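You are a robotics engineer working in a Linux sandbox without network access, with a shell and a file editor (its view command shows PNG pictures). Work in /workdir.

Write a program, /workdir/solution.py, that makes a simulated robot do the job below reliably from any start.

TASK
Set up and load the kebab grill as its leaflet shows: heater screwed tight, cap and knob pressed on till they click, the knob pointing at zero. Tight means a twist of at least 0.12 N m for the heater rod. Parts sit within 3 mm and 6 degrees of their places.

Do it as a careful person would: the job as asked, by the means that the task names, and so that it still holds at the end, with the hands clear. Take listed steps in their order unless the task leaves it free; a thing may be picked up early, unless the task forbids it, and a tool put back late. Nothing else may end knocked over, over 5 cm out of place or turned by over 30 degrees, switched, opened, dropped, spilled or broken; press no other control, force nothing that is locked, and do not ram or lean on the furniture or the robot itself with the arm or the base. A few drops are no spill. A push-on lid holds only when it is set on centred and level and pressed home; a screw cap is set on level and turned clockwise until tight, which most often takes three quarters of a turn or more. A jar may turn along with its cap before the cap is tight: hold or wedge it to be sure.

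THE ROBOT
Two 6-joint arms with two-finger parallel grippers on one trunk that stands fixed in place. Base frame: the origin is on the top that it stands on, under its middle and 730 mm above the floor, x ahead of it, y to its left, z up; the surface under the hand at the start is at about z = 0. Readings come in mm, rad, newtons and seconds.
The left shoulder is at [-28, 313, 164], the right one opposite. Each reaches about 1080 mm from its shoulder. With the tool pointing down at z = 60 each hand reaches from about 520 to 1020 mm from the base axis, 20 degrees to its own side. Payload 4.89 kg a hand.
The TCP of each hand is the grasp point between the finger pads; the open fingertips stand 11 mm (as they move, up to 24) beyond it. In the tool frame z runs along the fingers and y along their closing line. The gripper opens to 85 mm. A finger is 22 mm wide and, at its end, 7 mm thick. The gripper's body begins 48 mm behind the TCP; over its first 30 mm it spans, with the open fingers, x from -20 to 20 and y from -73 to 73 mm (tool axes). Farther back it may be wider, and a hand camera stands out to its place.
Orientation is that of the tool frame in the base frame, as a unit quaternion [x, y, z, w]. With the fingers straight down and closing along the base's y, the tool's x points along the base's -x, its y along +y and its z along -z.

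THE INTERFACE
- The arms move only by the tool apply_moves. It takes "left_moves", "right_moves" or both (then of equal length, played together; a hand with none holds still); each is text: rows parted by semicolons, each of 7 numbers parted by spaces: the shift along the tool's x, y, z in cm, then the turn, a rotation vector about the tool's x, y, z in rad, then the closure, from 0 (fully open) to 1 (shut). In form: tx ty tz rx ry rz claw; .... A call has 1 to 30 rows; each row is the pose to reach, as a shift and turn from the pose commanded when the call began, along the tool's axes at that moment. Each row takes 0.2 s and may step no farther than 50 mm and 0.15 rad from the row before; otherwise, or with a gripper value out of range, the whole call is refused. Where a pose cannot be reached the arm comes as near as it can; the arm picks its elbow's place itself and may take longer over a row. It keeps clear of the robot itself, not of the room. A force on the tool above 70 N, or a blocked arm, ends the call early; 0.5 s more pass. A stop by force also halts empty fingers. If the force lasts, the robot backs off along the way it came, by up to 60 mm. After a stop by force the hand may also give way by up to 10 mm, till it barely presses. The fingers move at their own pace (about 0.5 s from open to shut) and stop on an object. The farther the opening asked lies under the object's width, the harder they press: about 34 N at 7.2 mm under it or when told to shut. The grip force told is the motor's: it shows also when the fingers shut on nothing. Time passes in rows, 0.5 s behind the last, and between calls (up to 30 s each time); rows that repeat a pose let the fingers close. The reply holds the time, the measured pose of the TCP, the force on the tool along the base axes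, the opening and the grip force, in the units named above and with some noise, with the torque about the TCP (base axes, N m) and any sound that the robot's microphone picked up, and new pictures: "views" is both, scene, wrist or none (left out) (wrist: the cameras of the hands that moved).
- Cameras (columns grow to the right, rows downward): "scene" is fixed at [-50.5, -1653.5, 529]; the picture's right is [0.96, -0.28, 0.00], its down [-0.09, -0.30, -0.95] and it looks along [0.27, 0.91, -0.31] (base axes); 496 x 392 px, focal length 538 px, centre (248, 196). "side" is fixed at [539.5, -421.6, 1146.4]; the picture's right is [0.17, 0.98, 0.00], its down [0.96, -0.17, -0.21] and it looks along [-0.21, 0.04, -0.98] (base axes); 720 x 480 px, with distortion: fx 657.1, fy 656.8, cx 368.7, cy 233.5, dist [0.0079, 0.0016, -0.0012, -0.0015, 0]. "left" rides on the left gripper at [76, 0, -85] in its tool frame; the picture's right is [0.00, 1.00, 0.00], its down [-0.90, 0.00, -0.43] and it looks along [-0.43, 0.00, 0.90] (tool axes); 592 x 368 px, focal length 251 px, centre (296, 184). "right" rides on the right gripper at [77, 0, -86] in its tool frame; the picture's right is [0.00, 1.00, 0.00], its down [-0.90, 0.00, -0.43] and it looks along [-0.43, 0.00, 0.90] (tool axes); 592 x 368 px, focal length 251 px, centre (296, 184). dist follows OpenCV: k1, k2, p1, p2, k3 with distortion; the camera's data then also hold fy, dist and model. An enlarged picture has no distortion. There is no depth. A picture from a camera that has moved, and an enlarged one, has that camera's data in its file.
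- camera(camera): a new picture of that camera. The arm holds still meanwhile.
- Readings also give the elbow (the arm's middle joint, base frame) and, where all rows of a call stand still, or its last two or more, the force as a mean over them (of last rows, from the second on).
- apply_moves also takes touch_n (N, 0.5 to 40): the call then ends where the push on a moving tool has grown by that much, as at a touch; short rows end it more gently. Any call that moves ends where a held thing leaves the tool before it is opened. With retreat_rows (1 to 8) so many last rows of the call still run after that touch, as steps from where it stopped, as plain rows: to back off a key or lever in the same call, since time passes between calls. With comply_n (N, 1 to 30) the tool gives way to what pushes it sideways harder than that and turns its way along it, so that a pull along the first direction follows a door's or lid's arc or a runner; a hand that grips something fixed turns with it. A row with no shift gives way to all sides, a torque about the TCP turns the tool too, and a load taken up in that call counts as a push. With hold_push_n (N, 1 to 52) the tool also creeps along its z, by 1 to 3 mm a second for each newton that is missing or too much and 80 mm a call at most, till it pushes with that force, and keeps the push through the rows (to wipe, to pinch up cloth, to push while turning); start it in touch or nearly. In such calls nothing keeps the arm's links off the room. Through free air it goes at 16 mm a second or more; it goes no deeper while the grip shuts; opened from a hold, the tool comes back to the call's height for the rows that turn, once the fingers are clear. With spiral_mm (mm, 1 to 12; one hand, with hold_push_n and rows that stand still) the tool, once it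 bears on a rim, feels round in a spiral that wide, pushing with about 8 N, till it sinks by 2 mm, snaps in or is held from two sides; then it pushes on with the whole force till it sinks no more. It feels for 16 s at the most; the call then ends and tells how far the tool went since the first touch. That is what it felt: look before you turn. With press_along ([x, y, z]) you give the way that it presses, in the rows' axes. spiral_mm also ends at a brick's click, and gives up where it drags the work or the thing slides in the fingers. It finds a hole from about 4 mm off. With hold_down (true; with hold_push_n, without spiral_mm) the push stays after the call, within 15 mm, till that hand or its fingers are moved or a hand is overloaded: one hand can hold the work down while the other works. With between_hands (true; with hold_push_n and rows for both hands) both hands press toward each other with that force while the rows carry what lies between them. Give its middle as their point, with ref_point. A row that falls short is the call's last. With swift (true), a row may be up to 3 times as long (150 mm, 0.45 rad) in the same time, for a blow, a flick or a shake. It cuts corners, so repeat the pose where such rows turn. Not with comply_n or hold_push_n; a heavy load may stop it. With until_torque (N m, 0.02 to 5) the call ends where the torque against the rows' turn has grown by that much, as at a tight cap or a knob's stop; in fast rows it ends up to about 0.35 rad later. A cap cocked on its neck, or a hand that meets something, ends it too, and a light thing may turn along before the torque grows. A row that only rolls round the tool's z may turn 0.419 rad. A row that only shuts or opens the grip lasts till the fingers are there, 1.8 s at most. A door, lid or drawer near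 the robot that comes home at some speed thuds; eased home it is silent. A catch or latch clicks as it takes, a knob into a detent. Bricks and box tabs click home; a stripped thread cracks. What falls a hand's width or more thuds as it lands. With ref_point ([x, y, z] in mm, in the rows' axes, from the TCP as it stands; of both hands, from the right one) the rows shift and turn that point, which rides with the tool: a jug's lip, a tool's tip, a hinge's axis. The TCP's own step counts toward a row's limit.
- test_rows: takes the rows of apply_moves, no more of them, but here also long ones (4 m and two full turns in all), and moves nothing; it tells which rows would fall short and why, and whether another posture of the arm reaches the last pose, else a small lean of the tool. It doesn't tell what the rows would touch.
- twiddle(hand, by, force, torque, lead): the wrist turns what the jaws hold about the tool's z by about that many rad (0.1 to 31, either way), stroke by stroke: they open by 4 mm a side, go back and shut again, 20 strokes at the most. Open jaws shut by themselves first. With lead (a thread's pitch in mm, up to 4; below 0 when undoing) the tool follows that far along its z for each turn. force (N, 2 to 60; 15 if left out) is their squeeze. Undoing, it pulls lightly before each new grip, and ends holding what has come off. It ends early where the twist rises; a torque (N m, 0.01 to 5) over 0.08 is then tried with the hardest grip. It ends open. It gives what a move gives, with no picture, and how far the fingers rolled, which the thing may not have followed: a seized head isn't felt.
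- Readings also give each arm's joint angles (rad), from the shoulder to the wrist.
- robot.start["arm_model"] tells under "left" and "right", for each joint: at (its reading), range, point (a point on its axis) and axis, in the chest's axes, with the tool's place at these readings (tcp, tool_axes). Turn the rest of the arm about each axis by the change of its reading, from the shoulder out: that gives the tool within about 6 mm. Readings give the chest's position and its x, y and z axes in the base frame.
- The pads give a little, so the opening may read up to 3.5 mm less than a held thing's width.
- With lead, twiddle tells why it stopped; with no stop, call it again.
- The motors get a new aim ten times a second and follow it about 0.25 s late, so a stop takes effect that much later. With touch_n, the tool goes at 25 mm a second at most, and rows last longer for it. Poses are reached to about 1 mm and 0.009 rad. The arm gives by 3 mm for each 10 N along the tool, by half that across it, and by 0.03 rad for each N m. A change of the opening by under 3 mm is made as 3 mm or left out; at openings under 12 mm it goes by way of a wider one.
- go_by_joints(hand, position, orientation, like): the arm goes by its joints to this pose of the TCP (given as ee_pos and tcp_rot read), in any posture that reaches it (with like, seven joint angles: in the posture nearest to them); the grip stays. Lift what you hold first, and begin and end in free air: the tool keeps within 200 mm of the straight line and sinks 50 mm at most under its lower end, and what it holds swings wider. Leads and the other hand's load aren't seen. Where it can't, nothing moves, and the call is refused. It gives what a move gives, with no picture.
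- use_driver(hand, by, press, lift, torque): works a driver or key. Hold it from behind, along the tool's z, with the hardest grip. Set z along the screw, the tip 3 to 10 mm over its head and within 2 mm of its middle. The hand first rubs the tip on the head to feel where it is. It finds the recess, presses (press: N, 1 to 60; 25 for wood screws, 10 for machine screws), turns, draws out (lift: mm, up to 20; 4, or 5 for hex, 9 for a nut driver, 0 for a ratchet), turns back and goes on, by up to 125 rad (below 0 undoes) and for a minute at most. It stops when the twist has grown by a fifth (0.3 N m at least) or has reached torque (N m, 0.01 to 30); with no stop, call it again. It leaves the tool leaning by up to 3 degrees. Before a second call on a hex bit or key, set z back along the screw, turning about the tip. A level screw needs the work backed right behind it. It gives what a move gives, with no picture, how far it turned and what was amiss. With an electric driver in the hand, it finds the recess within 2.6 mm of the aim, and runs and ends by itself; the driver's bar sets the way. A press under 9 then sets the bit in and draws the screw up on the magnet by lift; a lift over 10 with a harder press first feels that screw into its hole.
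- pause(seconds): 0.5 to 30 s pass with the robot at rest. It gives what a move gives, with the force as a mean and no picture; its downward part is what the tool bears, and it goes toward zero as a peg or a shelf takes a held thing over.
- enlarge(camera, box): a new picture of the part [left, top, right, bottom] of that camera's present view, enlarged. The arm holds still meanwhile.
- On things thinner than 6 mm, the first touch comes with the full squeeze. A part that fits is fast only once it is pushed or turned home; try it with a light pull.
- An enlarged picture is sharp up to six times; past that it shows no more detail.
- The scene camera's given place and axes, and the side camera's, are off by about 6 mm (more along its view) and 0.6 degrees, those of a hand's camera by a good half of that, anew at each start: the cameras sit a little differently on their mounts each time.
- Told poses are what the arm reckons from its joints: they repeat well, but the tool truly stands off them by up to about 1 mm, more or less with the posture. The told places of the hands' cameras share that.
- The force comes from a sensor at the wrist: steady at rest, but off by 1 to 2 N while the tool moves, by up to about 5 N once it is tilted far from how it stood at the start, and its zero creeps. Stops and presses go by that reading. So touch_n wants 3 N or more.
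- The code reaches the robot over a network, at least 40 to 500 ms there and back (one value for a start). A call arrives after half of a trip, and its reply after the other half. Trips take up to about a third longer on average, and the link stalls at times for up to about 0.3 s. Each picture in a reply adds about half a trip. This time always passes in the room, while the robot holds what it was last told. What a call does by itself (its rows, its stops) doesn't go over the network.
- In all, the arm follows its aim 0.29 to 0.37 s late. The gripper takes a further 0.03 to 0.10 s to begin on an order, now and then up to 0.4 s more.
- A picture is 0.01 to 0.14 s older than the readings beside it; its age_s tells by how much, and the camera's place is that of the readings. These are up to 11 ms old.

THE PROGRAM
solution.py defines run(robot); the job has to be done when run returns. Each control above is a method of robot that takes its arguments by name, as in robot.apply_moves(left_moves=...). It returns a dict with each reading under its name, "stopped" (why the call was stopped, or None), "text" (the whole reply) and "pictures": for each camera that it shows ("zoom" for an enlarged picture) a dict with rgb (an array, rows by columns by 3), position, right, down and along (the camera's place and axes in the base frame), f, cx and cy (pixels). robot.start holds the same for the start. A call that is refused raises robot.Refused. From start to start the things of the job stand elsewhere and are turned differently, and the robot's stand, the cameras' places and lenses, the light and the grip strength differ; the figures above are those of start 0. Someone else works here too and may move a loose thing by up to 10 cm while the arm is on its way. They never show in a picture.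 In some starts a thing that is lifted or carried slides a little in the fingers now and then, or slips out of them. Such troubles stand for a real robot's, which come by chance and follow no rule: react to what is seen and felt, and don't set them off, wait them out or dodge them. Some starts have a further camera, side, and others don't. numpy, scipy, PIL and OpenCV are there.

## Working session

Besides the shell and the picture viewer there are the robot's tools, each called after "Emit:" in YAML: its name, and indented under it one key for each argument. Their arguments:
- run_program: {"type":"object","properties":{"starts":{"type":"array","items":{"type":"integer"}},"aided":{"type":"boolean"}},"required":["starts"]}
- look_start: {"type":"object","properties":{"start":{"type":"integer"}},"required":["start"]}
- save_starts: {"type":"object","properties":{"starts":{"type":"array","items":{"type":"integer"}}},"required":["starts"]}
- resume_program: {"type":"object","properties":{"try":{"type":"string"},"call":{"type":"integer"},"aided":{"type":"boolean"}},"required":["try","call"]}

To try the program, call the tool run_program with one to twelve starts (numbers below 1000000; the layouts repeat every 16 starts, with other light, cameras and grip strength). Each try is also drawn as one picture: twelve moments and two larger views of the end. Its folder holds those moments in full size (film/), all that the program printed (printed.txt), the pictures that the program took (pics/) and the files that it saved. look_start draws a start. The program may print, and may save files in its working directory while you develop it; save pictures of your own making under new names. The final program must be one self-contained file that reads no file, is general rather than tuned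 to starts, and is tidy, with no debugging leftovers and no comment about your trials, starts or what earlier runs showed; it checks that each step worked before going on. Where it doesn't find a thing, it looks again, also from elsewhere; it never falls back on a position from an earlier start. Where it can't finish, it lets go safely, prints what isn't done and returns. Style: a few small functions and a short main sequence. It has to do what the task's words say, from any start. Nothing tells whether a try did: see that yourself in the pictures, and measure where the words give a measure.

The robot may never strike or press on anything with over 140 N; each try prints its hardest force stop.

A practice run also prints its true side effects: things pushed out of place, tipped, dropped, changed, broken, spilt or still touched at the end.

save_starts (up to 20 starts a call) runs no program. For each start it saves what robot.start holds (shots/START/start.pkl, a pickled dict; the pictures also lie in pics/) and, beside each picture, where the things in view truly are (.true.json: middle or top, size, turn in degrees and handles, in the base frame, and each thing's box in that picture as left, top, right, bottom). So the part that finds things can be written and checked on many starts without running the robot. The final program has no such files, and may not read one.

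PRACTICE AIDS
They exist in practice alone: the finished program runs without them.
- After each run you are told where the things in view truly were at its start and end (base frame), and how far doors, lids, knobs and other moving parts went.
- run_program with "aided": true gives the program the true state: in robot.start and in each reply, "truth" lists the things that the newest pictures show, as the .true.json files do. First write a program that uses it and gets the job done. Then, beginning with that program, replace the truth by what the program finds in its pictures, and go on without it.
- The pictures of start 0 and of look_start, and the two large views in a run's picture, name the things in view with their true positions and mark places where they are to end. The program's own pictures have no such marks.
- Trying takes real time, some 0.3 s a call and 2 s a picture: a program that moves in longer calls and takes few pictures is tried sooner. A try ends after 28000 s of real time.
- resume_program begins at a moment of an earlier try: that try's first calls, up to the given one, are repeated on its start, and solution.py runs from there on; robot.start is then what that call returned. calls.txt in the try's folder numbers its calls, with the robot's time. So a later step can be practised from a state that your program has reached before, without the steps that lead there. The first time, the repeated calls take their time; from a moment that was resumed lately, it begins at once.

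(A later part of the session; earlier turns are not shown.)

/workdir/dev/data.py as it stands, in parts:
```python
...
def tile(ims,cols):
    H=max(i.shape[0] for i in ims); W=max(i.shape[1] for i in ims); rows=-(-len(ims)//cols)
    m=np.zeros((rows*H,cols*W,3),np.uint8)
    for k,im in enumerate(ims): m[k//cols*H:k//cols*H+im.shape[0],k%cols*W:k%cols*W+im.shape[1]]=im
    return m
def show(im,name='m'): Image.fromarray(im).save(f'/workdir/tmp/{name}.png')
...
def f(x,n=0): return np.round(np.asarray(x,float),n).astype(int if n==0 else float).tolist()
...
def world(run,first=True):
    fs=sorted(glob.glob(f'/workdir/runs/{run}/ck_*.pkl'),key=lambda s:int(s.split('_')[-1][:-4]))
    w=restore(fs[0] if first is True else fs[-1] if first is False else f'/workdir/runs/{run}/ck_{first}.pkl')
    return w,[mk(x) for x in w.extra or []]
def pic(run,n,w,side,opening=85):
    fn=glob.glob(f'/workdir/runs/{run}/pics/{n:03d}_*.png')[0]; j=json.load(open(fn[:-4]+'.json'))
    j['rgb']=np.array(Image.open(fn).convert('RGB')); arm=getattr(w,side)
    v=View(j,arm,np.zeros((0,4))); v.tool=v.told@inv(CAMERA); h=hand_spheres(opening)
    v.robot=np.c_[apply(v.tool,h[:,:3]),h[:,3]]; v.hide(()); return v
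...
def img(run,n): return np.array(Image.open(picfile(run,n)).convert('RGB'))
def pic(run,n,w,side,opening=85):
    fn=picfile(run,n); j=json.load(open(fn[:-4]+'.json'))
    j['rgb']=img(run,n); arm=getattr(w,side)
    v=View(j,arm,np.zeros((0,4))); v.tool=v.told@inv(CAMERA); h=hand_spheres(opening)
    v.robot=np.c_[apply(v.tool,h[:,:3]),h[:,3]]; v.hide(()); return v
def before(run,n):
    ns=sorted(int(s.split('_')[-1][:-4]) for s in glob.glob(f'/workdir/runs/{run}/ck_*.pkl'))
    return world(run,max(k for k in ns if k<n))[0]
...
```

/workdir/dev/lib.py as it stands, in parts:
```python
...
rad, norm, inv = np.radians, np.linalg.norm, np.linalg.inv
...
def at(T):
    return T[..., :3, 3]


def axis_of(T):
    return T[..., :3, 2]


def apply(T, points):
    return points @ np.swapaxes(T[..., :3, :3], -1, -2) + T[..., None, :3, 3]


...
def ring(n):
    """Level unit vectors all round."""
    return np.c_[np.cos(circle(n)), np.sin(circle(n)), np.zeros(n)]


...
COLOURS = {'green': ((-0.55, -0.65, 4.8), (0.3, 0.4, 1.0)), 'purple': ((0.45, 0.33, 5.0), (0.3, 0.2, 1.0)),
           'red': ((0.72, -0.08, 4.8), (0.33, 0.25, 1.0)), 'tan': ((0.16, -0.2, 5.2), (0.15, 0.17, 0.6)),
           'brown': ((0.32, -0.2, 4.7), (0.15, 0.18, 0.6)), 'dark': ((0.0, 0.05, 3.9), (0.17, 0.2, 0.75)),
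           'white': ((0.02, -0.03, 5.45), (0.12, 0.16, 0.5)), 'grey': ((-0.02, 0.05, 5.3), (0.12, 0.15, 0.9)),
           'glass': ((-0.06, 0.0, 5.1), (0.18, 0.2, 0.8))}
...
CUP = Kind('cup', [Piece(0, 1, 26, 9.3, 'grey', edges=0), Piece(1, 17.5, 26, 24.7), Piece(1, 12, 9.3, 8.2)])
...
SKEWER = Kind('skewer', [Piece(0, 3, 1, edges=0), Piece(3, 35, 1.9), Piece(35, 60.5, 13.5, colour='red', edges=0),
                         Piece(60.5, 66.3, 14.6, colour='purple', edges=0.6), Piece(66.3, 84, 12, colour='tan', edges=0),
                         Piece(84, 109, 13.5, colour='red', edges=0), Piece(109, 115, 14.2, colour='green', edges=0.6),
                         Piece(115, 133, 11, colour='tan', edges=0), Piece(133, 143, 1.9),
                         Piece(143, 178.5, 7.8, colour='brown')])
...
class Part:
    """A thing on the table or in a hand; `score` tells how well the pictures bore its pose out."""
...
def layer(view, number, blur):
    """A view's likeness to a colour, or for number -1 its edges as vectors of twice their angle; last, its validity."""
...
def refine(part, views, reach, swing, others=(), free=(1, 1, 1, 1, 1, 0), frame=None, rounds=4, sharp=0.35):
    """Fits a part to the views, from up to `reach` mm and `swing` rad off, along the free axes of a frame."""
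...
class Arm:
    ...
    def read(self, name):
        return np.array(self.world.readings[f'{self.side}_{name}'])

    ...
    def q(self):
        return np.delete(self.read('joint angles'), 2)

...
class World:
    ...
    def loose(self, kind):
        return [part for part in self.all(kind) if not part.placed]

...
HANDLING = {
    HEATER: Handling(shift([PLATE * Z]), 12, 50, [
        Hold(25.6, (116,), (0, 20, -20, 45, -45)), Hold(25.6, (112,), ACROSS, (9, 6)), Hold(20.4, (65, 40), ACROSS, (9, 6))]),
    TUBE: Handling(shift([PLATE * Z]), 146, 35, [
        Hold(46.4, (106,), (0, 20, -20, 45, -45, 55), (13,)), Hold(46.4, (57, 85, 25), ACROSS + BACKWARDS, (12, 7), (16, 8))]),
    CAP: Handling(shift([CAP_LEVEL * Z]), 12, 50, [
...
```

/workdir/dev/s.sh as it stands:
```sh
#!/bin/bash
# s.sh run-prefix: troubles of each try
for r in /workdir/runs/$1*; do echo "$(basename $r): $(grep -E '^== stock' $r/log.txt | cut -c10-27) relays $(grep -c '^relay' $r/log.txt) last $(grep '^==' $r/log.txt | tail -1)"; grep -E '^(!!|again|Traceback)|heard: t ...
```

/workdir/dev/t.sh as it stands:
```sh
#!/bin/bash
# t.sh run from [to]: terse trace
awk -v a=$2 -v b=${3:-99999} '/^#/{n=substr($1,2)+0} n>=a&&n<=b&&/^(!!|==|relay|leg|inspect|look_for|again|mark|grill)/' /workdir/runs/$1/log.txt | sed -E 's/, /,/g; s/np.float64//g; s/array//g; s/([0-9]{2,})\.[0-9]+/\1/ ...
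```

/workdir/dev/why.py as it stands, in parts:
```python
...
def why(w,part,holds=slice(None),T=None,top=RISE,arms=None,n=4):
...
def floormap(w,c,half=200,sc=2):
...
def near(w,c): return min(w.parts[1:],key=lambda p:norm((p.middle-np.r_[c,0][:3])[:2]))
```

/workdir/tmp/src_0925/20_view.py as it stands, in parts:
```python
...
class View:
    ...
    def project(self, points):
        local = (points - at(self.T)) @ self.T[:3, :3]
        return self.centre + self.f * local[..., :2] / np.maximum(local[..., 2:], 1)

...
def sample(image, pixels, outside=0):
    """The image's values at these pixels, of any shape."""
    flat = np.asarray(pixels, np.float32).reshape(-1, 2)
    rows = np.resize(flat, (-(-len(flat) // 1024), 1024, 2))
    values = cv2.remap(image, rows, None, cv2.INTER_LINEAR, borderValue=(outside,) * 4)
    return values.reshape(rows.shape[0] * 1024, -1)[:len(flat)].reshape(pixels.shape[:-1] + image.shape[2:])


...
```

Emit:
run_program:
  starts: [56,34,41,35,42,53]

```text
start 56: the program ran to its end; ended at 2451 s after 1036 calls; force stops 0; side effects: none; picture: runs/045_start56/film.png
truly, at the start (base frame, mm): grill base middle [292.0, -445.0, 38.0], turned -90.0 degrees; drip cup middle [103.0, -239.0, 9.0], turned 168.0 degrees; lamb skewer middle [389.0, -619.0, 15.0], turned 105.0 degrees; drip cup middle [277.0, -281.0, 19.0], turned 131.0 degrees; lamb skewer middle [322.0, -673.0, 21.0], turned 94.0 degrees; drip cup middle [180.0, -184.0, 19.0], turned 87.0 degrees; lamb skewer middle [122.0, -681.0, 15.0], turned 160.0 degrees; drip cup middle [263.0, -204.0, 19.0], turned 90.0 degrees; lamb skewer middle [318.0, -609.0, 21.0], turned -90.0 degrees; drip cup middle [47.0, -129.0, 9.0], turned -80.0 degrees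; lamb skewer middle [351.0, -770.0, 15.0], turned -10.0 degrees; drip cup middle [262.0, -78.0, 19.0], turned 152.0 degrees; lamb skewer middle [228.0, -773.0, 42.0], turned 145.0 degrees; drip cup middle [187.0, -61.0, 19.0], turned 90.0 degrees; lamb skewer middle [104.0, -539.0, 15.0], turned 81.0 degrees; drip cup middle [367.0, 36.0, 9.0], turned -140.0 degrees
truly, at the end (base frame, mm): grill base middle [309.0, -421.0, 38.0], turned -110.0 degrees; drip cup middle [343.0, -506.0, 59.0], turned 44.0 degrees; lamb skewer middle [270.0, -435.0, 139.0], turned 53.0 degrees; drip cup middle [413.0, -430.0, 59.0], turned 82.0 degrees; lamb skewer middle [341.0, -360.0, 139.0], turned -6.0 degrees; drip cup middle [390.0, -378.0, 59.0], turned 89.0 degrees; lamb skewer middle [413.0, -426.0, 139.0], turned 11.0 degrees; drip cup middle [395.0, -483.0, 59.0], turned -109.0 degrees; lamb skewer middle [293.0, -487.0, 139.0], turned -113.0 degrees; drip cup middle [286.0, -382.0, 59.0], turned 6.0 degrees; lamb skewer middle [289.0, -384.0, 139.0], turned 25.0 degrees; drip cup middle [338.0, -358.0, 59.0], turned 45.0 degrees; lamb skewer middle [394.0, -379.0, 139.0], turned 10.0 degrees; drip cup middle [290.0, -486.0, 59.0], turned 39.0 degrees; lamb skewer middle [347.0, -508.0, 139.0], turned 159.0 degrees; drip cup middle [266.0, -434.0, 59.0], turned 52.0 degrees
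The grill is set up and loaded.
1036 1

start 34: the program ran to its end; ended at 2525 s after 1044 calls; force stops 0; side effects: none; picture: runs/045_start34/film.png
truly, at the start (base frame, mm): grill base middle [343.0, -395.0, 38.0], turned -90.0 degrees; drip cup middle [527.0, -42.0, 9.0], turned -68.0 degrees; lamb skewer middle [403.0, -654.0, 15.0], turned -58.0 degrees; drip cup middle [318.0, -211.0, 19.0], turned 171.0 degrees; lamb skewer middle [352.0, -853.0, 15.0], turned 175.0 degrees; drip cup middle [163.0, -201.0, 9.0], turned -67.0 degrees; lamb skewer middle [227.0, -607.0, 29.0], turned 75.0 degrees; drip cup middle [73.0, -84.0, 9.0], turned 143.0 degrees; lamb skewer middle [148.0, -593.0, 15.0], turned -30.0 degrees; drip cup middle [237.0, -82.0, 19.0], turned 90.0 degrees; lamb skewer middle [401.0, -609.0, 15.0], turned -71.0 degrees; drip cup middle [444.0, 95.0, 9.0], turned 4.0 degrees; lamb skewer middle [153.0, -752.0, 15.0], turned -143.0 degrees; drip cup middle [181.0, 15.0, 14.0], turned 4.0 degrees; lamb skewer middle [163.0, -819.0, 15.0], turned 59.0 degrees; drip cup middle [313.0, -11.0, 19.0], turned 90.0 degrees
truly, at the end (base frame, mm): grill base middle [343.0, -394.0, 38.0], turned -90.0 degrees; drip cup middle [403.0, -326.0, 59.0], turned 115.0 degrees; lamb skewer middle [445.0, -426.0, 139.0], turned 6.0 degrees; drip cup middle [444.0, -422.0, 59.0], turned 81.0 degrees; lamb skewer middle [309.0, -365.0, 139.0], turned -5.0 degrees; drip cup middle [443.0, -366.0, 59.0], turned -65.0 degrees; lamb skewer middle [408.0, -327.0, 139.0], turned -76.0 degrees; drip cup middle [347.0, -326.0, 59.0], turned -65.0 degrees; lamb skewer middle [408.0, -461.0, 139.0], turned -64.0 degrees; drip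 cup middle [404.0, -462.0, 59.0], turned -162.0 degrees; lamb skewer middle [446.0, -363.0, 139.0], turned 177.0 degrees; drip cup middle [308.0, -366.0, 59.0], turned -148.0 degrees; lamb skewer middle [349.0, -459.0, 139.0], turned 65.0 degrees; drip cup middle [307.0, -422.0, 59.0], turned -41.0 degrees; lamb skewer middle [309.0, -426.0, 139.0], turned -30.0 degrees; drip cup middle [347.0, -463.0, 59.0], turned 157.0 degrees
The grill is set up and loaded.
1044 3

start 41: the program ran to its end; ended at 2472 s after 1222 calls; force stops 0; side effects: none; picture: runs/045_start41/film.png
truly, at the start (base frame, mm): grill base middle [342.0, -495.0, 38.0], turned -90.0 degrees; drip cup middle [237.0, -325.0, 19.0], turned 90.0 degrees; lamb skewer middle [293.0, -948.0, 15.0], turned -70.0 degrees; drip cup middle [335.0, -336.0, 19.0], turned -170.0 degrees; lamb skewer middle [183.0, -858.0, 21.0], turned -132.0 degrees; drip cup middle [88.0, -191.0, 9.0], turned -100.0 degrees; lamb skewer middle [185.0, -568.0, 15.0], turned -139.0 degrees; drip cup middle [451.0, -11.0, 9.0], turned 27.0 degrees; lamb skewer middle [260.0, -830.0, 25.0], turned 80.0 degrees; drip cup middle [342.0, -23.0, 9.0], turned -54.0 degrees; lamb skewer middle [382.0, -777.0, 19.0], turned 128.0 degrees; drip cup middle [313.0, -182.0, 19.0], turned 90.0 degrees; lamb skewer middle [417.0, -710.0, 15.0], turned 121.0 degrees; drip cup middle [148.0, -312.0, 9.0], turned -113.0 degrees; lamb skewer middle [89.0, -624.0, 15.0], turned -154.0 degrees; drip cup middle [131.0, -86.0, 9.0], turned 108.0 degrees
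truly, at the end (base frame, mm): grill base middle [363.0, -506.0, 38.0], turned -72.0 degrees; drip cup middle [442.0, -551.0, 59.0], turned 6.0 degrees; lamb skewer middle [338.0, -548.0, 139.0], turned -149.0 degrees; drip cup middle [468.0, -502.0, 59.0], turned 148.0 degrees; lamb skewer middle [345.0, -443.0, 139.0], turned 18.0 degrees; drip cup middle [400.0, -422.0, 59.0], turned -125.0 degrees; lamb skewer middle [442.0, -552.0, 139.0], turned 87.0 degrees; drip cup middle [346.0, -439.0, 59.0], turned -132.0 degrees; lamb skewer middle [317.0, -492.0, 139.0], turned 18.0 degrees; drip cup middle [339.0, -543.0, 59.0], turned -132.0 degrees; lamb skewer middle [400.0, -422.0, 139.0], turned 4.0 degrees; drip cup middle [389.0, -569.0, 59.0], turned -158.0 degrees; lamb skewer middle [454.0, -449.0, 139.0], turned 18.0 degrees; drip cup middle [450.0, -447.0, 59.0], turned -117.0 degrees; lamb skewer middle [392.0, -567.0, 139.0], turned 123.0 degrees; drip cup middle [320.0, -490.0, 59.0], turned 7.0 degrees
The grill is set up and loaded.
1222 6

start 35: the program ran to its end; ended at 3002 s after 1436 calls; force stops 0; side effects: none; picture: runs/045_start35/film.png
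truly, at the start (base frame, mm): grill base middle [342.0, -495.0, 38.0], turned -90.0 degrees; drip cup middle [237.0, -325.0, 19.0], turned 90.0 degrees; lamb skewer middle [165.0, -597.0, 16.0], turned 65.0 degrees; drip cup middle [313.0, -325.0, 19.0], turned 90.0 degrees; lamb skewer middle [482.0, -733.0, 15.0], turned -18.0 degrees; drip cup middle [94.0, -279.0, 9.0], turned -2.0 degrees; lamb skewer middle [153.0, -748.0, 15.0], turned -66.0 degrees; drip cup middle [328.0, -233.0, 19.0], turned -152.0 degrees; lamb skewer middle [307.0, -764.0, 25.0], turned -91.0 degrees; drip cup middle [227.0, -196.0, 19.0], turned -97.0 degrees; lamb skewer middle [200.0, -936.0, 16.0], turned 121.0 degrees; drip cup middle [62.0, -164.0, 9.0], turned -47.0 degrees; lamb skewer middle [373.0, -709.0, 21.0], turned -96.0 degrees; drip cup middle [307.0, -119.0, 19.0], turned -96.0 degrees; lamb skewer middle [166.0, -539.0, 15.0], turned -111.0 degrees; drip cup middle [403.0, -16.0, 9.0], turned 111.0 degrees
truly, at the end (base frame, mm): grill base middle [360.0, -500.0, 38.0], turned -79.0 degrees; drip cup middle [433.0, -555.0, 59.0], turned -76.0 degrees; lamb skewer middle [431.0, -558.0, 139.0], turned 131.0 degrees; drip cup middle [464.0, -508.0, 59.0], turned 42.0 degrees; lamb skewer middle [406.0, -421.0, 139.0], turned -113.0 degrees; drip cup middle [407.0, -422.0, 59.0], turned -33.0 degrees; lamb skewer middle [353.0, -435.0, 139.0], turned 22.0 degrees; drip cup middle [453.0, -453.0, 59.0], turned 176.0 degrees; lamb skewer middle [333.0, -533.0, 139.0], turned -40.0 degrees; drip cup middle [376.0, -567.0, 59.0], turned 26.0 degrees; lamb skewer middle [319.0, -474.0, 139.0], turned 25.0 degrees; drip cup middle [351.0, -431.0, 59.0], turned -93.0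 degrees; lamb skewer middle [466.0, -512.0, 139.0], turned 24.0 degrees; drip cup middle [330.0, -534.0, 59.0], turned -23.0 degrees; lamb skewer middle [451.0, -457.0, 139.0], turned 25.0 degrees; drip cup middle [319.0, -479.0, 59.0], turned 111.0 degrees
The grill is set up and loaded.
1436 12

start 42: the program ran to its end; ended at 2473 s after 1107 calls; force stops 0; side effects: none; picture: runs/045_start42/film.png
truly, at the start (base frame, mm): grill base middle [293.0, -445.0, 38.0], turned -90.0 degrees; drip cup middle [19.0, -282.0, 9.0], turned 70.0 degrees; lamb skewer middle [100.0, -572.0, 15.0], turned 123.0 degrees; drip cup middle [206.0, -278.0, 19.0], turned -162.0 degrees; lamb skewer middle [139.0, -822.0, 22.0], turned 131.0 degrees; drip cup middle [270.0, -32.0, 19.0], turned 38.0 degrees; lamb skewer middle [118.0, -730.0, 15.0], turned -13.0 degrees; drip cup middle [420.0, -3.0, 9.0], turned 93.0 degrees; lamb skewer middle [319.0, -632.0, 21.0], turned -137.0 degrees; drip cup middle [84.0, -99.0, 9.0], turned -10.0 degrees; lamb skewer middle [233.0, -596.0, 38.0], turned 141.0 degrees; drip cup middle [277.0, -163.0, 19.0], turned 36.0 degrees; lamb skewer middle [381.0, -713.0, 15.0], turned 109.0 degrees; drip cup middle [172.0, -10.0, 14.0], turned -178.0 degrees; lamb skewer middle [173.0, -886.0, 16.0], turned 120.0 degrees; drip cup middle [282.0, -294.0, 19.0], turned -98.0 degrees
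truly, at the end (base frame, mm): grill base middle [307.0, -415.0, 38.0], turned -115.0 degrees; drip cup middle [333.0, -503.0, 59.0], turned -85.0 degrees; lamb skewer middle [100.0, -572.0, 15.0], turned 123.0 degrees; drip cup middle [387.0, -482.0, 59.0], turned 104.0 degrees; lamb skewer middle [389.0, -380.0, 139.0], turned -29.0 degrees; drip cup middle [339.0, -355.0, 59.0], turned -115.0 degrees; lamb skewer middle [386.0, -483.0, 139.0], turned 155.0 degrees; drip cup middle [286.0, -374.0, 59.0], turned -81.0 degrees; lamb skewer middle [281.0, -483.0, 139.0], turned 35.0 degrees; drip cup middle [283.0, -479.0, 59.0], turned -80.0 degrees; lamb skewer middle [284.0, -371.0, 139.0], turned -16.0 degrees; drip cup middle [391.0, -378.0, 59.0], turned -70.0 degrees; lamb skewer middle [338.0, -351.0, 139.0], turned 20.0 degrees; drip cup middle [262.0, -427.0, 59.0], turned -148.0 degrees; lamb skewer middle [409.0, -430.0, 139.0], turned 5.0 degrees; drip cup middle [410.0, -431.0, 59.0], turned -158.0 degrees
Stopped: no way to move the skewer.
Not in place: 1 x skewer, 1 x knob.
1107 12

start 53: the program ran to its end; ended at 2161 s after 1031 calls; force stops 0; side effects: none; picture: runs/045_start53/film.png
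truly, at the start (base frame, mm): grill base middle [336.0, -399.0, 38.0], turned -89.0 degrees; drip cup middle [237.0, -225.0, 19.0], turned 90.0 degrees; lamb skewer middle [401.0, -579.0, 15.0], turned 82.0 degrees; drip cup middle [528.0, -88.0, 9.0], turned 102.0 degrees; lamb skewer middle [308.0, -605.0, 31.0], turned -107.0 degrees; drip cup middle [237.0, -154.0, 19.0], turned 90.0 degrees; lamb skewer middle [389.0, -650.0, 16.0], turned -55.0 degrees; drip cup middle [109.0, -307.0, 9.0], turned -160.0 degrees; lamb skewer middle [207.0, -717.0, 25.0], turned -179.0 degrees; drip cup middle [306.0, -27.0, 19.0], turned 41.0 degrees; lamb skewer middle [165.0, -542.0, 15.0], turned -22.0 degrees; drip cup middle [138.0, -210.0, 9.0], turned 97.0 degrees; lamb skewer middle [276.0, -724.0, 51.0], turned 138.0 degrees; drip cup middle [15.0, -115.0, 9.0], turned 107.0 degrees; lamb skewer middle [223.0, -529.0, 23.0], turned -35.0 degrees; drip cup middle [420.0, 70.0, 9.0], turned -75.0 degrees
truly, at the end (base frame, mm): grill base middle [338.0, -396.0, 38.0], turned -84.0 degrees; drip cup middle [441.0, -415.0, 59.0], turned 18.0 degrees; lamb skewer middle [401.0, -579.0, 15.0], turned 82.0 degrees; drip cup middle [349.0, -464.0, 59.0], turned 174.0 degrees; lamb skewer middle [308.0, -605.0, 31.0], turned -107.0 degrees; drip cup middle [405.0, -458.0, 59.0], turned -143.0 degrees; lamb skewer middle [389.0, -650.0, 16.0], turned -55.0 degrees; drip cup middle [436.0, -358.0, 59.0], turned -140.0 degrees; lamb skewer middle [207.0, -717.0, 25.0], turned -179.0 degrees; drip cup middle [161.0, -152.0, 9.0], turned -131.0 degrees; lamb skewer middle [165.0, -542.0, 15.0], turned -22.0 degrees; drip cup middle [393.0, -322.0, 59.0], turned 138.0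 degrees; lamb skewer middle [276.0, -724.0, 51.0], turned 138.0 degrees; drip cup middle [162.0, -301.0, 9.0], turned -135.0 degrees; lamb skewer middle [223.0, -529.0, 23.0], turned -35.0 degrees; drip cup middle [335.0, -327.0, 59.0], turned -36.0 degrees
Stopped: the cup does not go down.
Not in place: 3 x cup, 8 x skewer, 1 x knob.
1031 15
```

```bash
cd /workdir; W=900 dev/s.sh 045
```

```text
045_start34: [1, 1, 1, 8, 1, 8] relays 7 last == knob 0 1041 2480
105 heater is not in hand;#533 THUD;533 right HELD held thing left tool;3x again: knob has slid too far in hand;986 knob has slid too far in hand;

045_start35: [1, 1, 1, 8, 1, 8] relays 15 last == knob 0 1434 3201
866 skewer is not in hand;973 skewer is not in hand;1002 skewer is not in hand;1066 fingers met something beside skewer;1150 fingers met something beside skewer;1212 knob is not in hand;1230 knob's mark does not show;1240 knob's mark does not show;1262 knob has been moved;1285 knob has been moved;1307 knob has been moved;1328 knob has been moved;

045_start41: [1, 1, 1, 8, 1, 8] relays 9 last == knob 0 1218 2561
231 cap is not in hand;366 right HELD held thing left tool;396 right HELD held thing left tool;915 fingers met something beside skewer;#1022 THUD;1022 right HELD held thing left tool;1097 skewer is not in hand;

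045_start42: [1, 1, 1, 8, 1, 8] relays 8 last == skewer 1 1105 2499
530 no way to move skewer;699 fingers met something beside skewer;716 fingers met something beside skewer;855 no way to move skewer;990 no way to move skewer;1006 no way to move skewer;1022 no way to move skewer;1038 no way to move skewer;1054 no way to move skewer;1070 no way to move skewer;1088 no way to move skewer;1105 no way to move skewer;

045_start53: [1, 1, 1, 8, 1, 8] relays 1 last == cup 3 1024 2536
384 cup does not sit right;394 no way to move cup;3x again: cup does not go down;438 cup does not go down;3x again: cup does not go down;488 cup does not go down;3x again: cup does not go down;537 cup does not go down;585 cup does not sit right;601 cup does not sit right;2x again: cup does not go down;748 cup does not sit right;770 cup does not sit right;792 cup does not sit right;810 no way to move cup;3x again: cup does not go down;857 cup does not go down;913 cup does not sit right;3x again: cup does not go down;963 cup does not go down;3x again: cup does not go down;1024 cup does not go down;

045_start56: [1, 1, 1, 8, 1, 8] relays 8 last == knob 0 1033 2547
710 fingers met something beside skewer;
```

```bash
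cd /workdir; awk '/^#/{n=substr($1,2)+0} n>=100&&n<=620&&/^(!!|==|again|grill|line_up|gap|depth|confirm|pull)/{print n":"$0}' runs/045_start53/log.txt | sed -E 's/, /,/g; s/line_up/LU/; s/(\.[0-9])[0-9]+/\1/g; s/,-?0\.0\]/]/g' | tr '\n' ';' | cut -c1-5000
```

```text
109:LU heater grill 0.2 [0.4,0.2];113:gap 11.9;116:pull 0.0;131:confirm heater 0.4 [0.2,0.8,0.2] [0.4,0.0];131:== heater 0 131 605;179:LU tube grill 0.2 [0.0,0.7];185:gap 19.0;187:LU tube grill 0.2 [0.0,-0.1];191:gap -0.4;191:depth [-0.3,-0.1,-0.4];195:confirm tube 0.4 [-0.1,-0.1,0.8] [-0.0,-0.1];195:== tube 0 195 719;220:LU cap grill 0.2 [0.8,-0.0];224:gap 11.9;225:depth [-0.8,-1.8,2.4];231:gap -2.4;234:== cap 0 234 782;256:LU cup grill 0.1 [-0.4,1.5];259:gap 10.9;259:depth [-0.2,0.1,10.9];263:confirm cup 0.2 [0.6,-0.3] [0.0,0.5];263:== cup 7 263 826;290:LU cup grill 0.1 [-1.6,-2.0];294:LU cup grill 0.1 [0.2,-0.5];297:gap 11.0;297:depth [0.3,0.2,11.0];301:confirm cup 0.1 [0.0,0.1,-0.5] [-0.3,0.5];308:confirm cup 0.3 [0.5,0.4,-0.7] [-0.4,-0.3];308:== cup 6 308 889;332:LU cup grill 0.2 [3.3,2.3];336:gap 25.9;337:depth [0.2,-0.2,-0.2];341:confirm cup 0.2 [-0.5,0.2,-1.3] [1.8,1.6];341:== cup 5 341 955;367:LU cup grill 0.1 [-2.5,-2.4];370:LU cup grill 0.1 [-0.0,-0.5];372:gap 26.4;373:depth [0.4,0.0,0.1];377:confirm cup 0.1 [-0.3,0.0,-0.5] [-1.0,0.4];384:confirm cup 0.2 [-0.0,0.2,-0.8] [-0.2,-0.3];384:!! 384 the cup does not sit right;384:== cup 5 384 1023;388:grill 0.2 [-0.0,1.4] -0.4;394:!! 394 no way to move the cup;394:== cup 5 394 1038;398:grill 0.2 [-0.0,1.2] -0.4;418:LU cup grill 0.1 [0.1,0.5];422:gap 17.3;423:depth [-0.4,1.6,16.6];423:again: the cup does not go down;426:LU cup grill 0.1 [0.0,0.5];428:gap 17.0;429:depth [-0.4,0.8,15.8];429:again: the cup does not go down;432:LU cup grill 0.1 [0.1,0.8];436:gap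 24.9;437:depth [0.0,-0.3,15.9];437:again: the cup does not go down;438:!! 438 the cup does not go down;438:== cup 5 438 1178;447:grill 0.2 [0.0,1.0] -0.2;468:LU cup grill 0.2 [-0.1,0.2];470:gap 25.8;471:depth [0.4,0.9,16.7];471:again: the cup does not go down;474:LU cup grill 0.2 [-0.1,-0.6];478:gap 25.9;479:depth [-0.8,0.7,16.6];479:again: the cup does not go down;482:LU cup grill 0.2 [-0.0,0.0];486:gap 25.8;487:depth [0.4,0.8,16.5];487:again: the cup does not go down;488:!! 488 the cup does not go down;488:== cup 5 488 1287;497:grill 0.2 [0.4,1.2] 0.3;521:LU cup grill 0.1 [-0.4,1.9];523:gap 25.9;524:depth [1.2,-0.6,16.7];524:again: the cup does not go down;527:LU cup grill 0.1 [0.5,-1.4];529:gap 22.8;530:depth [-0.2,0.4,16.7];530:again: the cup does not go down;533:LU cup grill 0.1 [-0.4,1.0];535:gap 25.5;536:depth [0.0,-0.6,16.6];536:again: the cup does not go down;537:!! 537 the cup does not go down;537:== cup 5 537 1404;546:grill 0.3 [1.1,0.2] -0.8;569:LU cup grill 0.2 [0.5,-0.7];573:gap 17.1;574:depth [-4.6,2.9,14.3];578:confirm cup 0.0 [-0.6,0.6,-1.8] [-6.4,-3.9];585:confirm cup 0.2 [-1.5,0.4,11.2] [-2.6,-3.2];585:!! 585 the cup does not sit right;585:== cup 5 585 1553;589:grill 0.2 [0.8,3.7] 2.3;601:confirm cup 0.1 [-0.0,-0.1,3.0] [-2.7,1.1];601:!! 601 the cup does not sit right;601:== cup 5 601 1573;605:grill 0.3 [0.0,-0.0] -0.1;
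```

```bash
cd /workdir; awk '/^#/{n=substr($1,2)+0} n>=376&&n<=420&&!/^#/{print n":"$0}' runs/045_start53/log.txt | sed -E 's/, /,/g' | cut -c1-170; for r in runs/04[345]_*; do echo -n "$(basename $r) "; for k in "line_up cup grill" "confirm cup" "inspect cup" "line_up skewer grill" "confirm skewer"; do grep "^$k" $r/log.txt | sed -E "s/^$k //; s/\[[^]]*\] //g" | awk '{print $1}' | sort -n | awk '{a[NR]=$1} END{printf "%s/%s  ", a[1], a[int((NR+1)/2)]}'; done; echo; done
cat > dev/_a.py <<'E'
from why import *
run='045_start53'
show(tile([img(run,n) for n in (366,376,381,384,391,393)],2))
E
cd dev; python3 _a.py
```

```text
377:confirm cup 0.16 [-0.3,0.04,-0.54] [-1.03,0.41,-0.0]
384:confirm cup 0.2 [-0.03,0.24,-0.8] [-0.2,-0.32,-0.0]
384:!! 384 the cup does not sit right
384:== cup 5 384 1023
388:grill 0.25 [-0.03,1.42,0.0] -0.47
394:  rest 0.38 0.0 46.81 [-0.0,-0.0,1.0]
394:  rest 0.42 0.0 30.77 [0.13,0.12,0.98]
394:  rest 0.0 0.0 29.34 [-0.05,-0.11,-0.99]
394:inspect cup [394.4,-332.43,30.92] [0.13,0.12,0.98] 0.42 moved 19.25
394:leg inf left [0.21,0.0,-0.98] 66.0
394:!! 394 no way to move the cup
394:== cup 5 394 1038
398:grill 0.26 [-0.0,1.21,0.0] -0.41
404:  rest 0.58 0.58 0.44 [-0.01,-0.04,1.0]
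404:  rest 0.58 0.58 0.47 [0.01,-0.04,1.0]
404:  rest 0.52 0.52 -4.59 [0.01,-0.02,-1.0]
404:inspect cup [528.27,-89.11,0.0] [0.0,0.0,1.0] 0.64 moved 1.32
404:leg 1.96 left [0.15,-0.15,-0.98] 66.0
408:check cup 0.29 [-0.35,-0.21,0.0]
418:  hand 0.2 [-1.34,-0.58,0.04] [0.04,0.35,-0.03] * 0.22 [-2.01,-0.34,0.63] [-0.08,1.91,-0.45] 
418:line_up cup grill 0.17 [0.16,0.56,0.0]
043_start23 /  /  /  /  /  
043_start24 0.14/0.2  0.28/0.34  0.83/0.87  0.31/0.36  0.25/0.29  
043_start28 /  /  /  /  /  
043_start29 0.13/0.22  0.26/0.34  0.73/0.89  0.31/0.36  0.27/0.29  
043_start30 0.15/0.19  0.25/0.3  0.75/0.79  0.28/0.36  0.22/0.27  
043_start31 /  /  /  /  /  
044_start32 0.14/0.19  0.22/0.33  0.46/0.82  0.26/0.34  0.25/0.29  
044_start37 0.19/0.24  0.24/0.35  0.82/0.88  0.26/0.32  0.21/0.23  
044_start39 0.2/0.25  0.21/0.34  0.84/0.88  0.3/0.37  0.24/0.28  
044_start40 0.11/0.19  0.27/0.32  0.84/0.87  0.29/0.34  0.25/0.3  
044_start44 0.2/0.25  0.14/0.31  0.74/0.83  0.28/0.37  0.25/0.27  
044_start47 0.19/0.21  0.24/0.3  0.83/0.88  0.3/0.33  0.23/0.29  
045_start34 0.17/0.26  0.27/0.36  0.53/0.79  0.32/0.37  0.25/0.3  
045_start35 0.15/0.2  0.25/0.31  0.79/0.81  0.29/0.32  0.23/0.28  
045_start41 0.15/0.26  0.19/0.35  0.85/0.87  0.23/0.29  0.23/0.25  
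045_start42 0.13/0.18  0.28/0.38  0.68/0.85  0.29/0.38  0.26/0.28  
045_start53 0.13/0.17  0.08/0.2  0.33/0.55  /  /  
045_start56 0.12/0.21  0.32/0.36  0.86/0.9  0.28/0.35  0.26/0.28  
```

View /workdir/tmp/m.png

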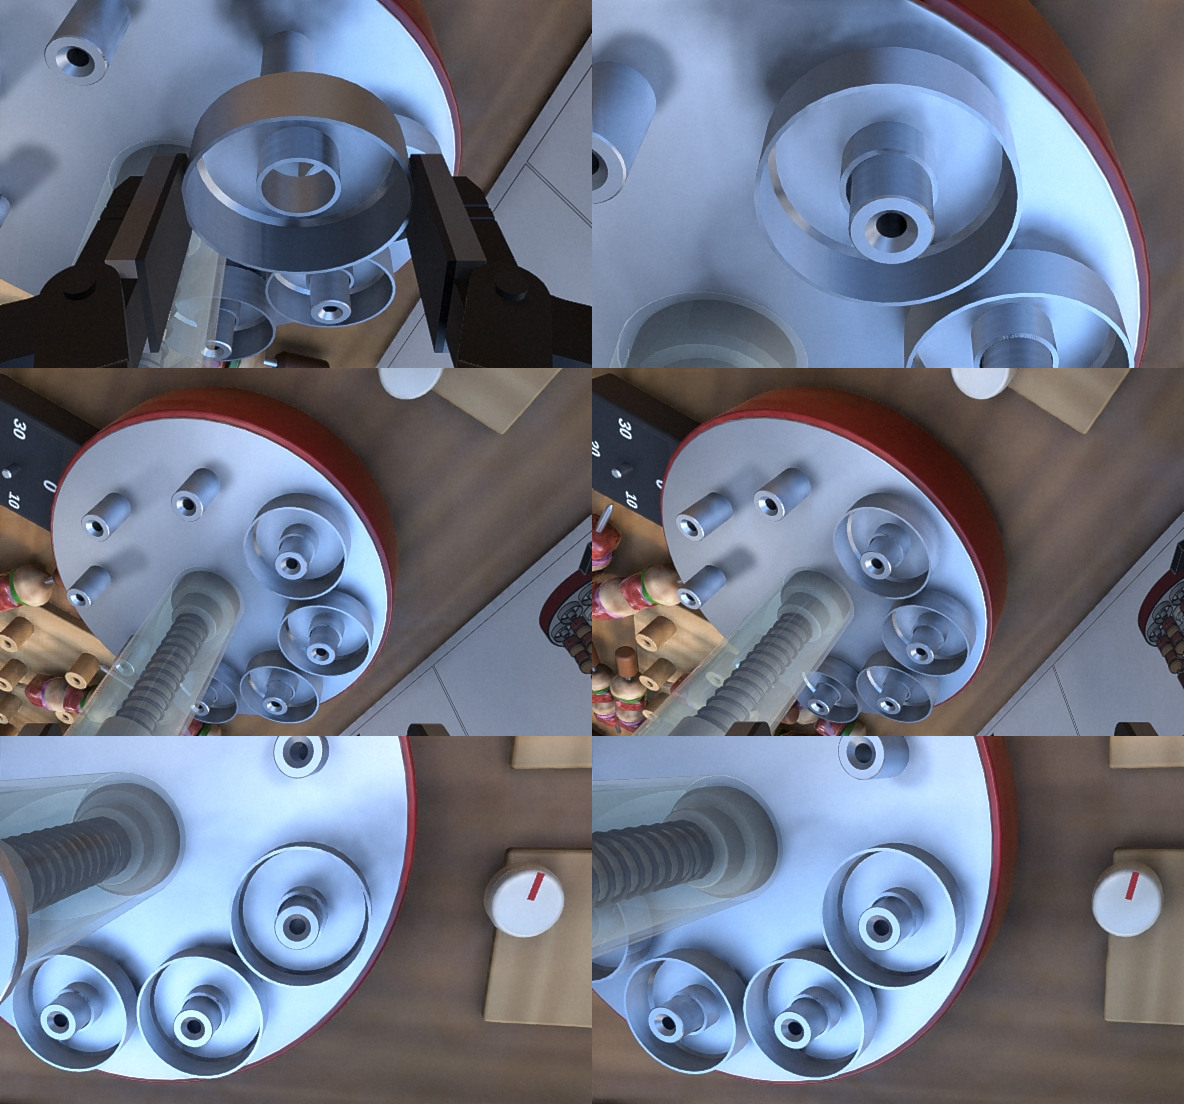

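```bash
cd /workdir; cat src/20_view.py | sed -n 1,45p
cat > dev/_a.py <<'E'
from why import *
import os
for run in sorted(os.listdir('/workdir/runs')):
    if run[:3] not in('043','044','045') : continue
    w,vs=world(run,True)
    out=[]
    import re
    L=open(f'/workdir/runs/{run}/log.txt').read().split('\n')
    last=int(sorted(int(s.split('_')[-1][:-4]) for s in glob.glob(f'/workdir/runs/{run}/ck_*.pkl'))[0])
    calls=[(int(m[1]),'left' if 'left' in l[:60] else 'right') for l in L if (m:=re.match(r'#(\d+) enlarge',l)) and int(m[1])<=last][-10:]
    for side in ('right','left'):
        c=[]
        for n,s in calls:
            if s!=side: continue
            v=pic(run,n,w,s)
            P=apply(w.grill.T,np.vstack([r*ring(24) for r in (35,50,92)])+50*Z); Q=apply(w.grill.T,160*ring(16)[[0,1,2,3,13,14,15]])
            lg=np.log(sample(v.rgb,v.project(P))+8.); m=np.median(lg,0); c.append([m[0]-m[1],m[2]-m[1],m.max()])
        c=np.array(c); out+=[side[0],f(np.median(c,0),2),'b',f([c[:,1].min(),c[:,1].max()],2)]
    print(run,*out)
E
cd dev; python3 _a.py
```

```text
# ---------------------------------------------------------------- pictures

class View:
    """A picture with its camera's pose; `hidden` marks the pixels that are not to be looked at."""

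    def __init__(self, picture, arm, robot_spheres):
        axes = Rotation.from_matrix(np.stack([picture[k] for k in ('right', 'down', 'along')], -1)).as_matrix()
        self.told = pose(axes, picture['position'])
        self.side, self.T = arm.side, self.told @ arm.mount
        self.f, self.centre = picture['f'], np.array([picture['cx'], picture['cy']]) - 0.5
        self.rgb, self.robot = picture['rgb'], robot_spheres
        self.hide(())

    def hide(self, parts):
        """Marks the robot and these parts as hidden."""
        layer.cache_clear()
        self.hidden = np.zeros(self.rgb.shape[:2], np.uint8)
        for *centre, radius in np.vstack([self.robot] + [part.spheres() + (0, 0, 0, 3) for part in parts]):
            outline = apply(pointing(centre - at(self.T), centre), radius * ring(12))
            if self.depth(outline).min() > 5:
                cv2.fillConvexPoly(self.hidden, self.project(outline).round().astype(np.int32), 1)

    def depth(self, points):
        return (points - at(self.T)) @ axis_of(self.T)

    def project(self, points):
        local = (points - at(self.T)) @ self.T[:3, :3]
        return self.centre + self.f * local[..., :2] / np.maximum(local[..., 2:], 1)

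    def ray(self, pixels):
        """The lines of sight through these pixels, one unit deep."""
        return (pixels - self.centre) / self.f @ self.T[:3, :2].T + axis_of(self.T)


def sample(image, pixels, outside=0):
    """The image's values at these pixels, of any shape."""
    flat = np.asarray(pixels, np.float32).reshape(-1, 2)
    rows = np.resize(flat, (-(-len(flat) // 1024), 1024, 2))
    values = cv2.remap(image, rows, None, cv2.INTER_LINEAR, borderValue=(outside,) * 4)
    return values.reshape(rows.shape[0] * 1024, -1)[:len(flat)].reshape(pixels.shape[:-1] + image.shape[2:])


def stereo(a, b, middle, near, far):
043_start23 r [-0.05, 0.03, 5.55] b [0.01, 0.06] l [-0.11, 0.06, 5.36] b [0.03, 0.09]
043_start24 r [-0.02, 0.05, 5.36] b [0.05, 0.09] l [-0.04, 0.05, 5.31] b [0.02, 0.08]
043_start28 r [-0.11, 0.04, 5.57] b [0.01, 0.13] l [-0.11, 0.08, 5.53] b [0.04, 0.11]
043_start29 r [-0.02, 0.07, 5.54] b [0.05, 0.08] l [-0.04, 0.08, 5.4] b [0.07, 0.1]
043_start30 r [-0.04, 0.05, 5.57] b [0.0, 0.12] l [-0.07, 0.14, 5.52] b [0.04, 0.17]
043_start31 r [0.03, 0.02, 5.45] b [-0.02, 0.06] l [-0.05, 0.1, 5.38] b [0.05, 0.14]
044_start32 r [-0.08, 0.09, 5.55] b [0.03, 0.11] l [-0.04, 0.08, 5.4] b [-0.0, 0.09]
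044_start37 r [-0.08, 0.12, 5.55] b [0.06, 0.14] l [-0.06, 0.1, 5.51] b [0.06, 0.14]
044_start39 r [-0.03, 0.06, 5.53] b [0.04, 0.07] l [-0.04, 0.05, 5.57] b [0.0, 0.08]
044_start40 r [-0.02, 0.08, 5.44] b [0.07, 0.12] l [-0.06, 0.1, 5.46] b [0.1, 0.1]
044_start44 r [-0.04, 0.03, 5.56] b [0.0, 0.07] l [-0.05, 0.02, 5.53] b [-0.0, 0.05]
044_start47 r [-0.01, 0.05, 5.35] b [0.03, 0.07] l [-0.03, 0.06, 5.44] b [0.01, 0.1]
045_start34 r [0.01, 0.01, 5.56] b [0.0, 0.04] l [0.06, 0.01, 5.53] b [-0.02, 0.03]
045_start35 r [-0.05, 0.13, 5.41] b [0.11, 0.15] l [-0.02, 0.1, 5.46] b [0.03, 0.1]
045_start41 r [-0.09, 0.05, 5.49] b [0.0, 0.12] l [-0.11, 0.12, 5.51] b [0.07, 0.17]
045_start42 r [-0.06, 0.04, 5.56] b [0.02, 0.11] l [-0.04, 0.09, 5.46] b [0.07, 0.1]
045_start53 r [-0.07, 0.09, 5.4] b [0.07, 0.14] l [-0.16, 0.15, 5.56] b [0.02, 0.21]
045_start56 r [-0.04, 0.06, 5.44] b [0.05, 0.09] l [-0.04, 0.08, 5.37] b [0.07, 0.09]
```

```bash
cd /workdir; cat > dev/_a.py <<'E'
from why import *
import lib,re
def confirms(run,kind,most=8):
    L=open(f'/workdir/runs/{run}/log.txt').read().split('\n'); out=[]
    for i,l in enumerate(L):
        if l.startswith('confirm '+kind.name):
            x=next(x for x in L[i::-1] if x.startswith('#')); out.append((int(x.split()[0][1:]),'left' if 'left' in x[:60] else 'right'))
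    return out[:most]
data=[]
for run in ('045_start53','045_start34','045_start41','044_start44','043_start29'):
    rows=[]
    for n,side in confirms(run,CUP,6):
        w=before(run,n); v=pic(run,n,w,side,66)
        seats=[w.grill.T@s for s in HANDLING[CUP].seats]; T=min(seats,key=lambda T:norm(v.project(at(T))-[296,184]))
        rows.append((v,T,[p for p in w.parts if norm(at(p.T)-at(T))>10 or p is w.grill]))
    data.append((run,rows))
    c=[]
    for v,T,o in rows:
        lg=np.log(sample(v.rgb,v.project(apply(T,19*ring(16)+Z)))+8.); m=np.median(lg,0); c.append([m[0]-m[1],m[2]-m[1],m.max()])
    print(run,str(f(c,2)).replace(' ',''))
for name,g in (('old',COLOURS['grey']),('new',((-0.09,0.13,5.3),(0.18,0.22,0.9)))):
    COLOURS['grey']=g; layer.cache_clear()
    for run,rows in data:
        print(name,run,[round(refine(Part(CUP,T),[v],6,0.06,o,(0.1,0.1,1,1,1,0),T,5).score,2) for v,T,o in rows])
E
cd dev; python3 _a.py | sed 's/np.float64//g'
```

```text
045_start53 [[-0.06,0.15,4.85],[-0.19,0.22,5.19],[-0.13,0.2,5.28],[-0.11,0.18,5.35],[-0.18,0.24,5.31],[-0.14,0.22,5.2]]
045_start34 [[0.04,0.08,5.24],[0.11,-0.0,5.38],[-0.1,0.12,5.52],[0.02,0.06,5.14],[-0.09,0.13,5.46],[-0.04,0.12,5.2]]
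045_start41 [[-0.03,0.12,5.28],[-0.09,0.12,5.17],[-0.03,0.06,5.46],[-0.2,0.18,5.14],[-0.25,0.22,5.38],[-0.22,0.18,5.37]]
044_start44 [[-0.03,0.07,5.43],[-0.08,0.1,5.39],[-0.05,0.08,5.41],[-0.16,0.17,5.5],[-0.16,0.15,5.36],[-0.17,0.13,5.51]]
043_start29 [[-0.05,0.13,5.14],[-0.03,0.1,5.19],[-0.11,0.17,5.42],[-0.11,0.13,5.2],[-0.06,0.12,5.31],[-0.12,0.15,5.32]]
old 045_start53 [(0.18), (0.18), (0.3), (0.24), (0.06), (0.24)]
old 045_start34 [(0.32), (0.27), (0.31), (0.35), (0.36), (0.37)]
old 045_start41 [(0.36), (0.38), (0.49), (0.28), (0.18), (0.3)]
old 044_start44 [(0.35), (0.34), (0.4), (0.27), (0.39), (0.32)]
old 043_start29 [(0.25), (0.43), (0.31), (0.33), (0.39), (0.33)]
new 045_start53 [(0.3), (0.34), (0.45), (0.34), (0.22), (0.22)]
new 045_start34 [(0.3), (0.25), (0.37), (0.32), (0.43), (0.39)]
new 045_start41 [(0.33), (0.37), (0.46), (0.37), (0.35), (0.48)]
new 044_start44 [(0.38), (0.36), (0.43), (0.35), (0.39), (0.21)]
new 043_start29 [(0.33), (0.45), (0.44), (0.39), (0.39), (0.44)]
```

```bash
cd /workdir; W=2500 dev/t.sh 045_start42 500 1000; cat > dev/_b.py <<'E'
from why import *
for ck in (530,False):
    w,_=world('045_start42',ck)
    p=near(w,(100,-572)); print(f(at(p.T)),f(axis_of(p.T),2),p.score,[(f(q.middle),f(axis_of(q.T),1)) for q in w.loose(SKEWER) if norm(q.middle-p.middle)<200])
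    why(w,p,slice(None),n=4,arms=[w.right])
    if ck: a=floormap(w,p.middle,150,2)
show(tile([a,floormap(w,p.middle,150,2),img('045_start42',527),img('045_start42',988)],2))
E
cd dev; python3 _b.py
```

```text
== cup 0 520 1333;i sk [23,-618,14] [0.8,0.5,0] 0.4;INF;!! 530 no way to move the sk;== sk 8 530 1355;grill 0.5 [-2.1,1.8,0] -2.1;i sk [93,-929,14] [0.8,0.4,0] 0.4;INF;relay 6.6 right [-0.9,-0.2,0] [597,-24,14] [-0.8,-0.5,0];i sk [593,-22,14] [-0.8,-0.4,0] 0.3;leg 2.5 left [-0.6,0,-0.7] 30;== sk 7 592 1476;i sk [70,-880,9.3] [0.7,0.6,0.1] 0.4;leg 4 right [-0.5,-0.3,-0.7] 30;== sk 6 627 1560;i sk [138,-642,14] [-0.2,-0.9,0] 0.4;INF;relay 11 right [-0.8,0.2,-0.4] [627,-171,14] [-0.8,0.5,0];i sk [624,-177,14] [-0.8,0.5,0] 0.3;leg 3.9 right [-0.6,0,-0.7] 30;== sk 5 686 1691;i sk [200,-676,24] [0.2,0.9,0] 0.3;INF;relay 12 right [-0.9,-0.2,0] [597,-22,14] [-0.8,-0.5,0];!! 699 the fingers met something beside the sk;== sk 5 699 1721;grill 0.4 [2.2,-1.7,0] 0;i sk [377,-698,9.9] [-0.6,0.7,0.1] 0.3;INF;relay 5.9 right [-1,0,0] [597,-22,14] [-0.8,-0.5,0];!! 716 the fingers met something beside the sk;== sk 5 716 1756;grill 0.4 [1.9,-1.7,0] -0.2;i sk [294,-740,14] [0.9,0.3,0] 0.4;INF;relay 5.3 right [-1,0,0] [597,-22,14] [-0.8,-0.5,0];i sk [595,-24,14] [-0.8,-0.4,0] 0.3;leg 3.3 left [-0.6,0.1,-0.7] 30;== sk 4 785 1894;i sk [317,-921,14] [0,1,0] 0.4;INF;relay 7.6 right [-0.9,-0.2,0] [597,-83,14] [-0.8,-0.5,0];i sk [597,-85,14] [-0.8,-0.4,0] 0.3;leg 3.7 left [-0.6,0,-0.7] 30;== sk 3 846 2030;i sk [23,-618,14] [0.8,0.5,0] 0.4;INF;!! 855 no way to move the sk;== sk 3 855 2049;grill 0.4 [-1,0.2,0] -0.1;i sk [201,-676,24] [0.2,0.9,0] 0.4;INF;relay 14 right [-0.9,-0.2,0] [507,-684,14] [-0.8,-0.5,0];i sk [508,-680,14] [-0.8,-0.4,0] 0.4;leg 3.9 right [-0.6,0,-0.7] 30;== sk 2 914 2176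;i sk [379,-697,12] [-0.6,0.7,0.1] 0.4;INF;relay 10 right [-1,0,0] [477,66,14] [-0.8,-0.5,0];i sk [479,65,14] [-0.8,-0.5,0] 0.4;leg 3.8 left [-0.6,0.1,-0.7] 30;== sk 1 973 2306;i sk [22,-618,14] [0.8,0.5,0] 0.4;INF;!! 990 no way to move the sk;== sk 1 990 2332;grill 0.4 [-1.2,0.1,0] -0.1;

[23, -619, 15] [0.85, 0.53, 0.0] 0.415785517223043 [([99, -572, 15], [0.8, 0.5, 0.0]), ([232, -595, 40], [0.5, 0.9, 0.3]), ([118, -726, 16], [-0.2, -1.0, 0.0])]
right down 1100 ik 392 yaw 392 [-3.0, 3.0]
    -3.6 [0.23, 0.42, -0.88] [60, 115, 4, 6, 29] {'floor': (-3.6, 68)}
    -3.6 [0.23, 0.42, -0.88] [60, -115, 4, 6, 29] {'floor': (-3.6, 34)}
    -3.6 [0.23, 0.42, -0.88] [102, 115, 4, 6, 29] {'floor': (-3.6, 68)}
    -4.4 [0.23, 0.42, -0.88] [60, -115, 4, 12, 29] {'floor': (-4.4, 34)}
[23, -619, 15] [0.85, 0.53, 0.0] 0.4018080619638577 [([98, -571, 15], [0.8, 0.5, 0.0])]
right down 1100 ik 390 yaw 84 [-1.25, 3.0]
    -4.5 [-0.6, 0.16, -0.79] [90, -65, 4, 6, 29] {'table': (1.3, 42), 'floor': (-4.5, 57), 'skewer13*': (0.8, 42), 'skewer17': (0.2, 2)}
    -4.5 [-0.6, 0.16, -0.79] [90, 65, 4, 6, 29] {'table': (1.3, 60), 'floor': (-4.5, 83), 'skewer13*': (0.8, 60), 'skewer17': (0.2, 2)}
    -5.1 [-0.6, 0.16, -0.79] [90, -65, 7, 6, 29] {'table': (-1.3, 42), 'floor': (-5.1, 57), 'skewer13*': (-0.8, 42), 'skewer17': (0.1, 2)}
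    -5.1 [-0.6, 0.16, -0.79] [90, 65, 7, 6, 29] {'table': (-1.3, 60), 'floor': (-5.1, 83), 'skewer13*': (-0.8, 60), 'skewer17': (0.1, 2)}
```

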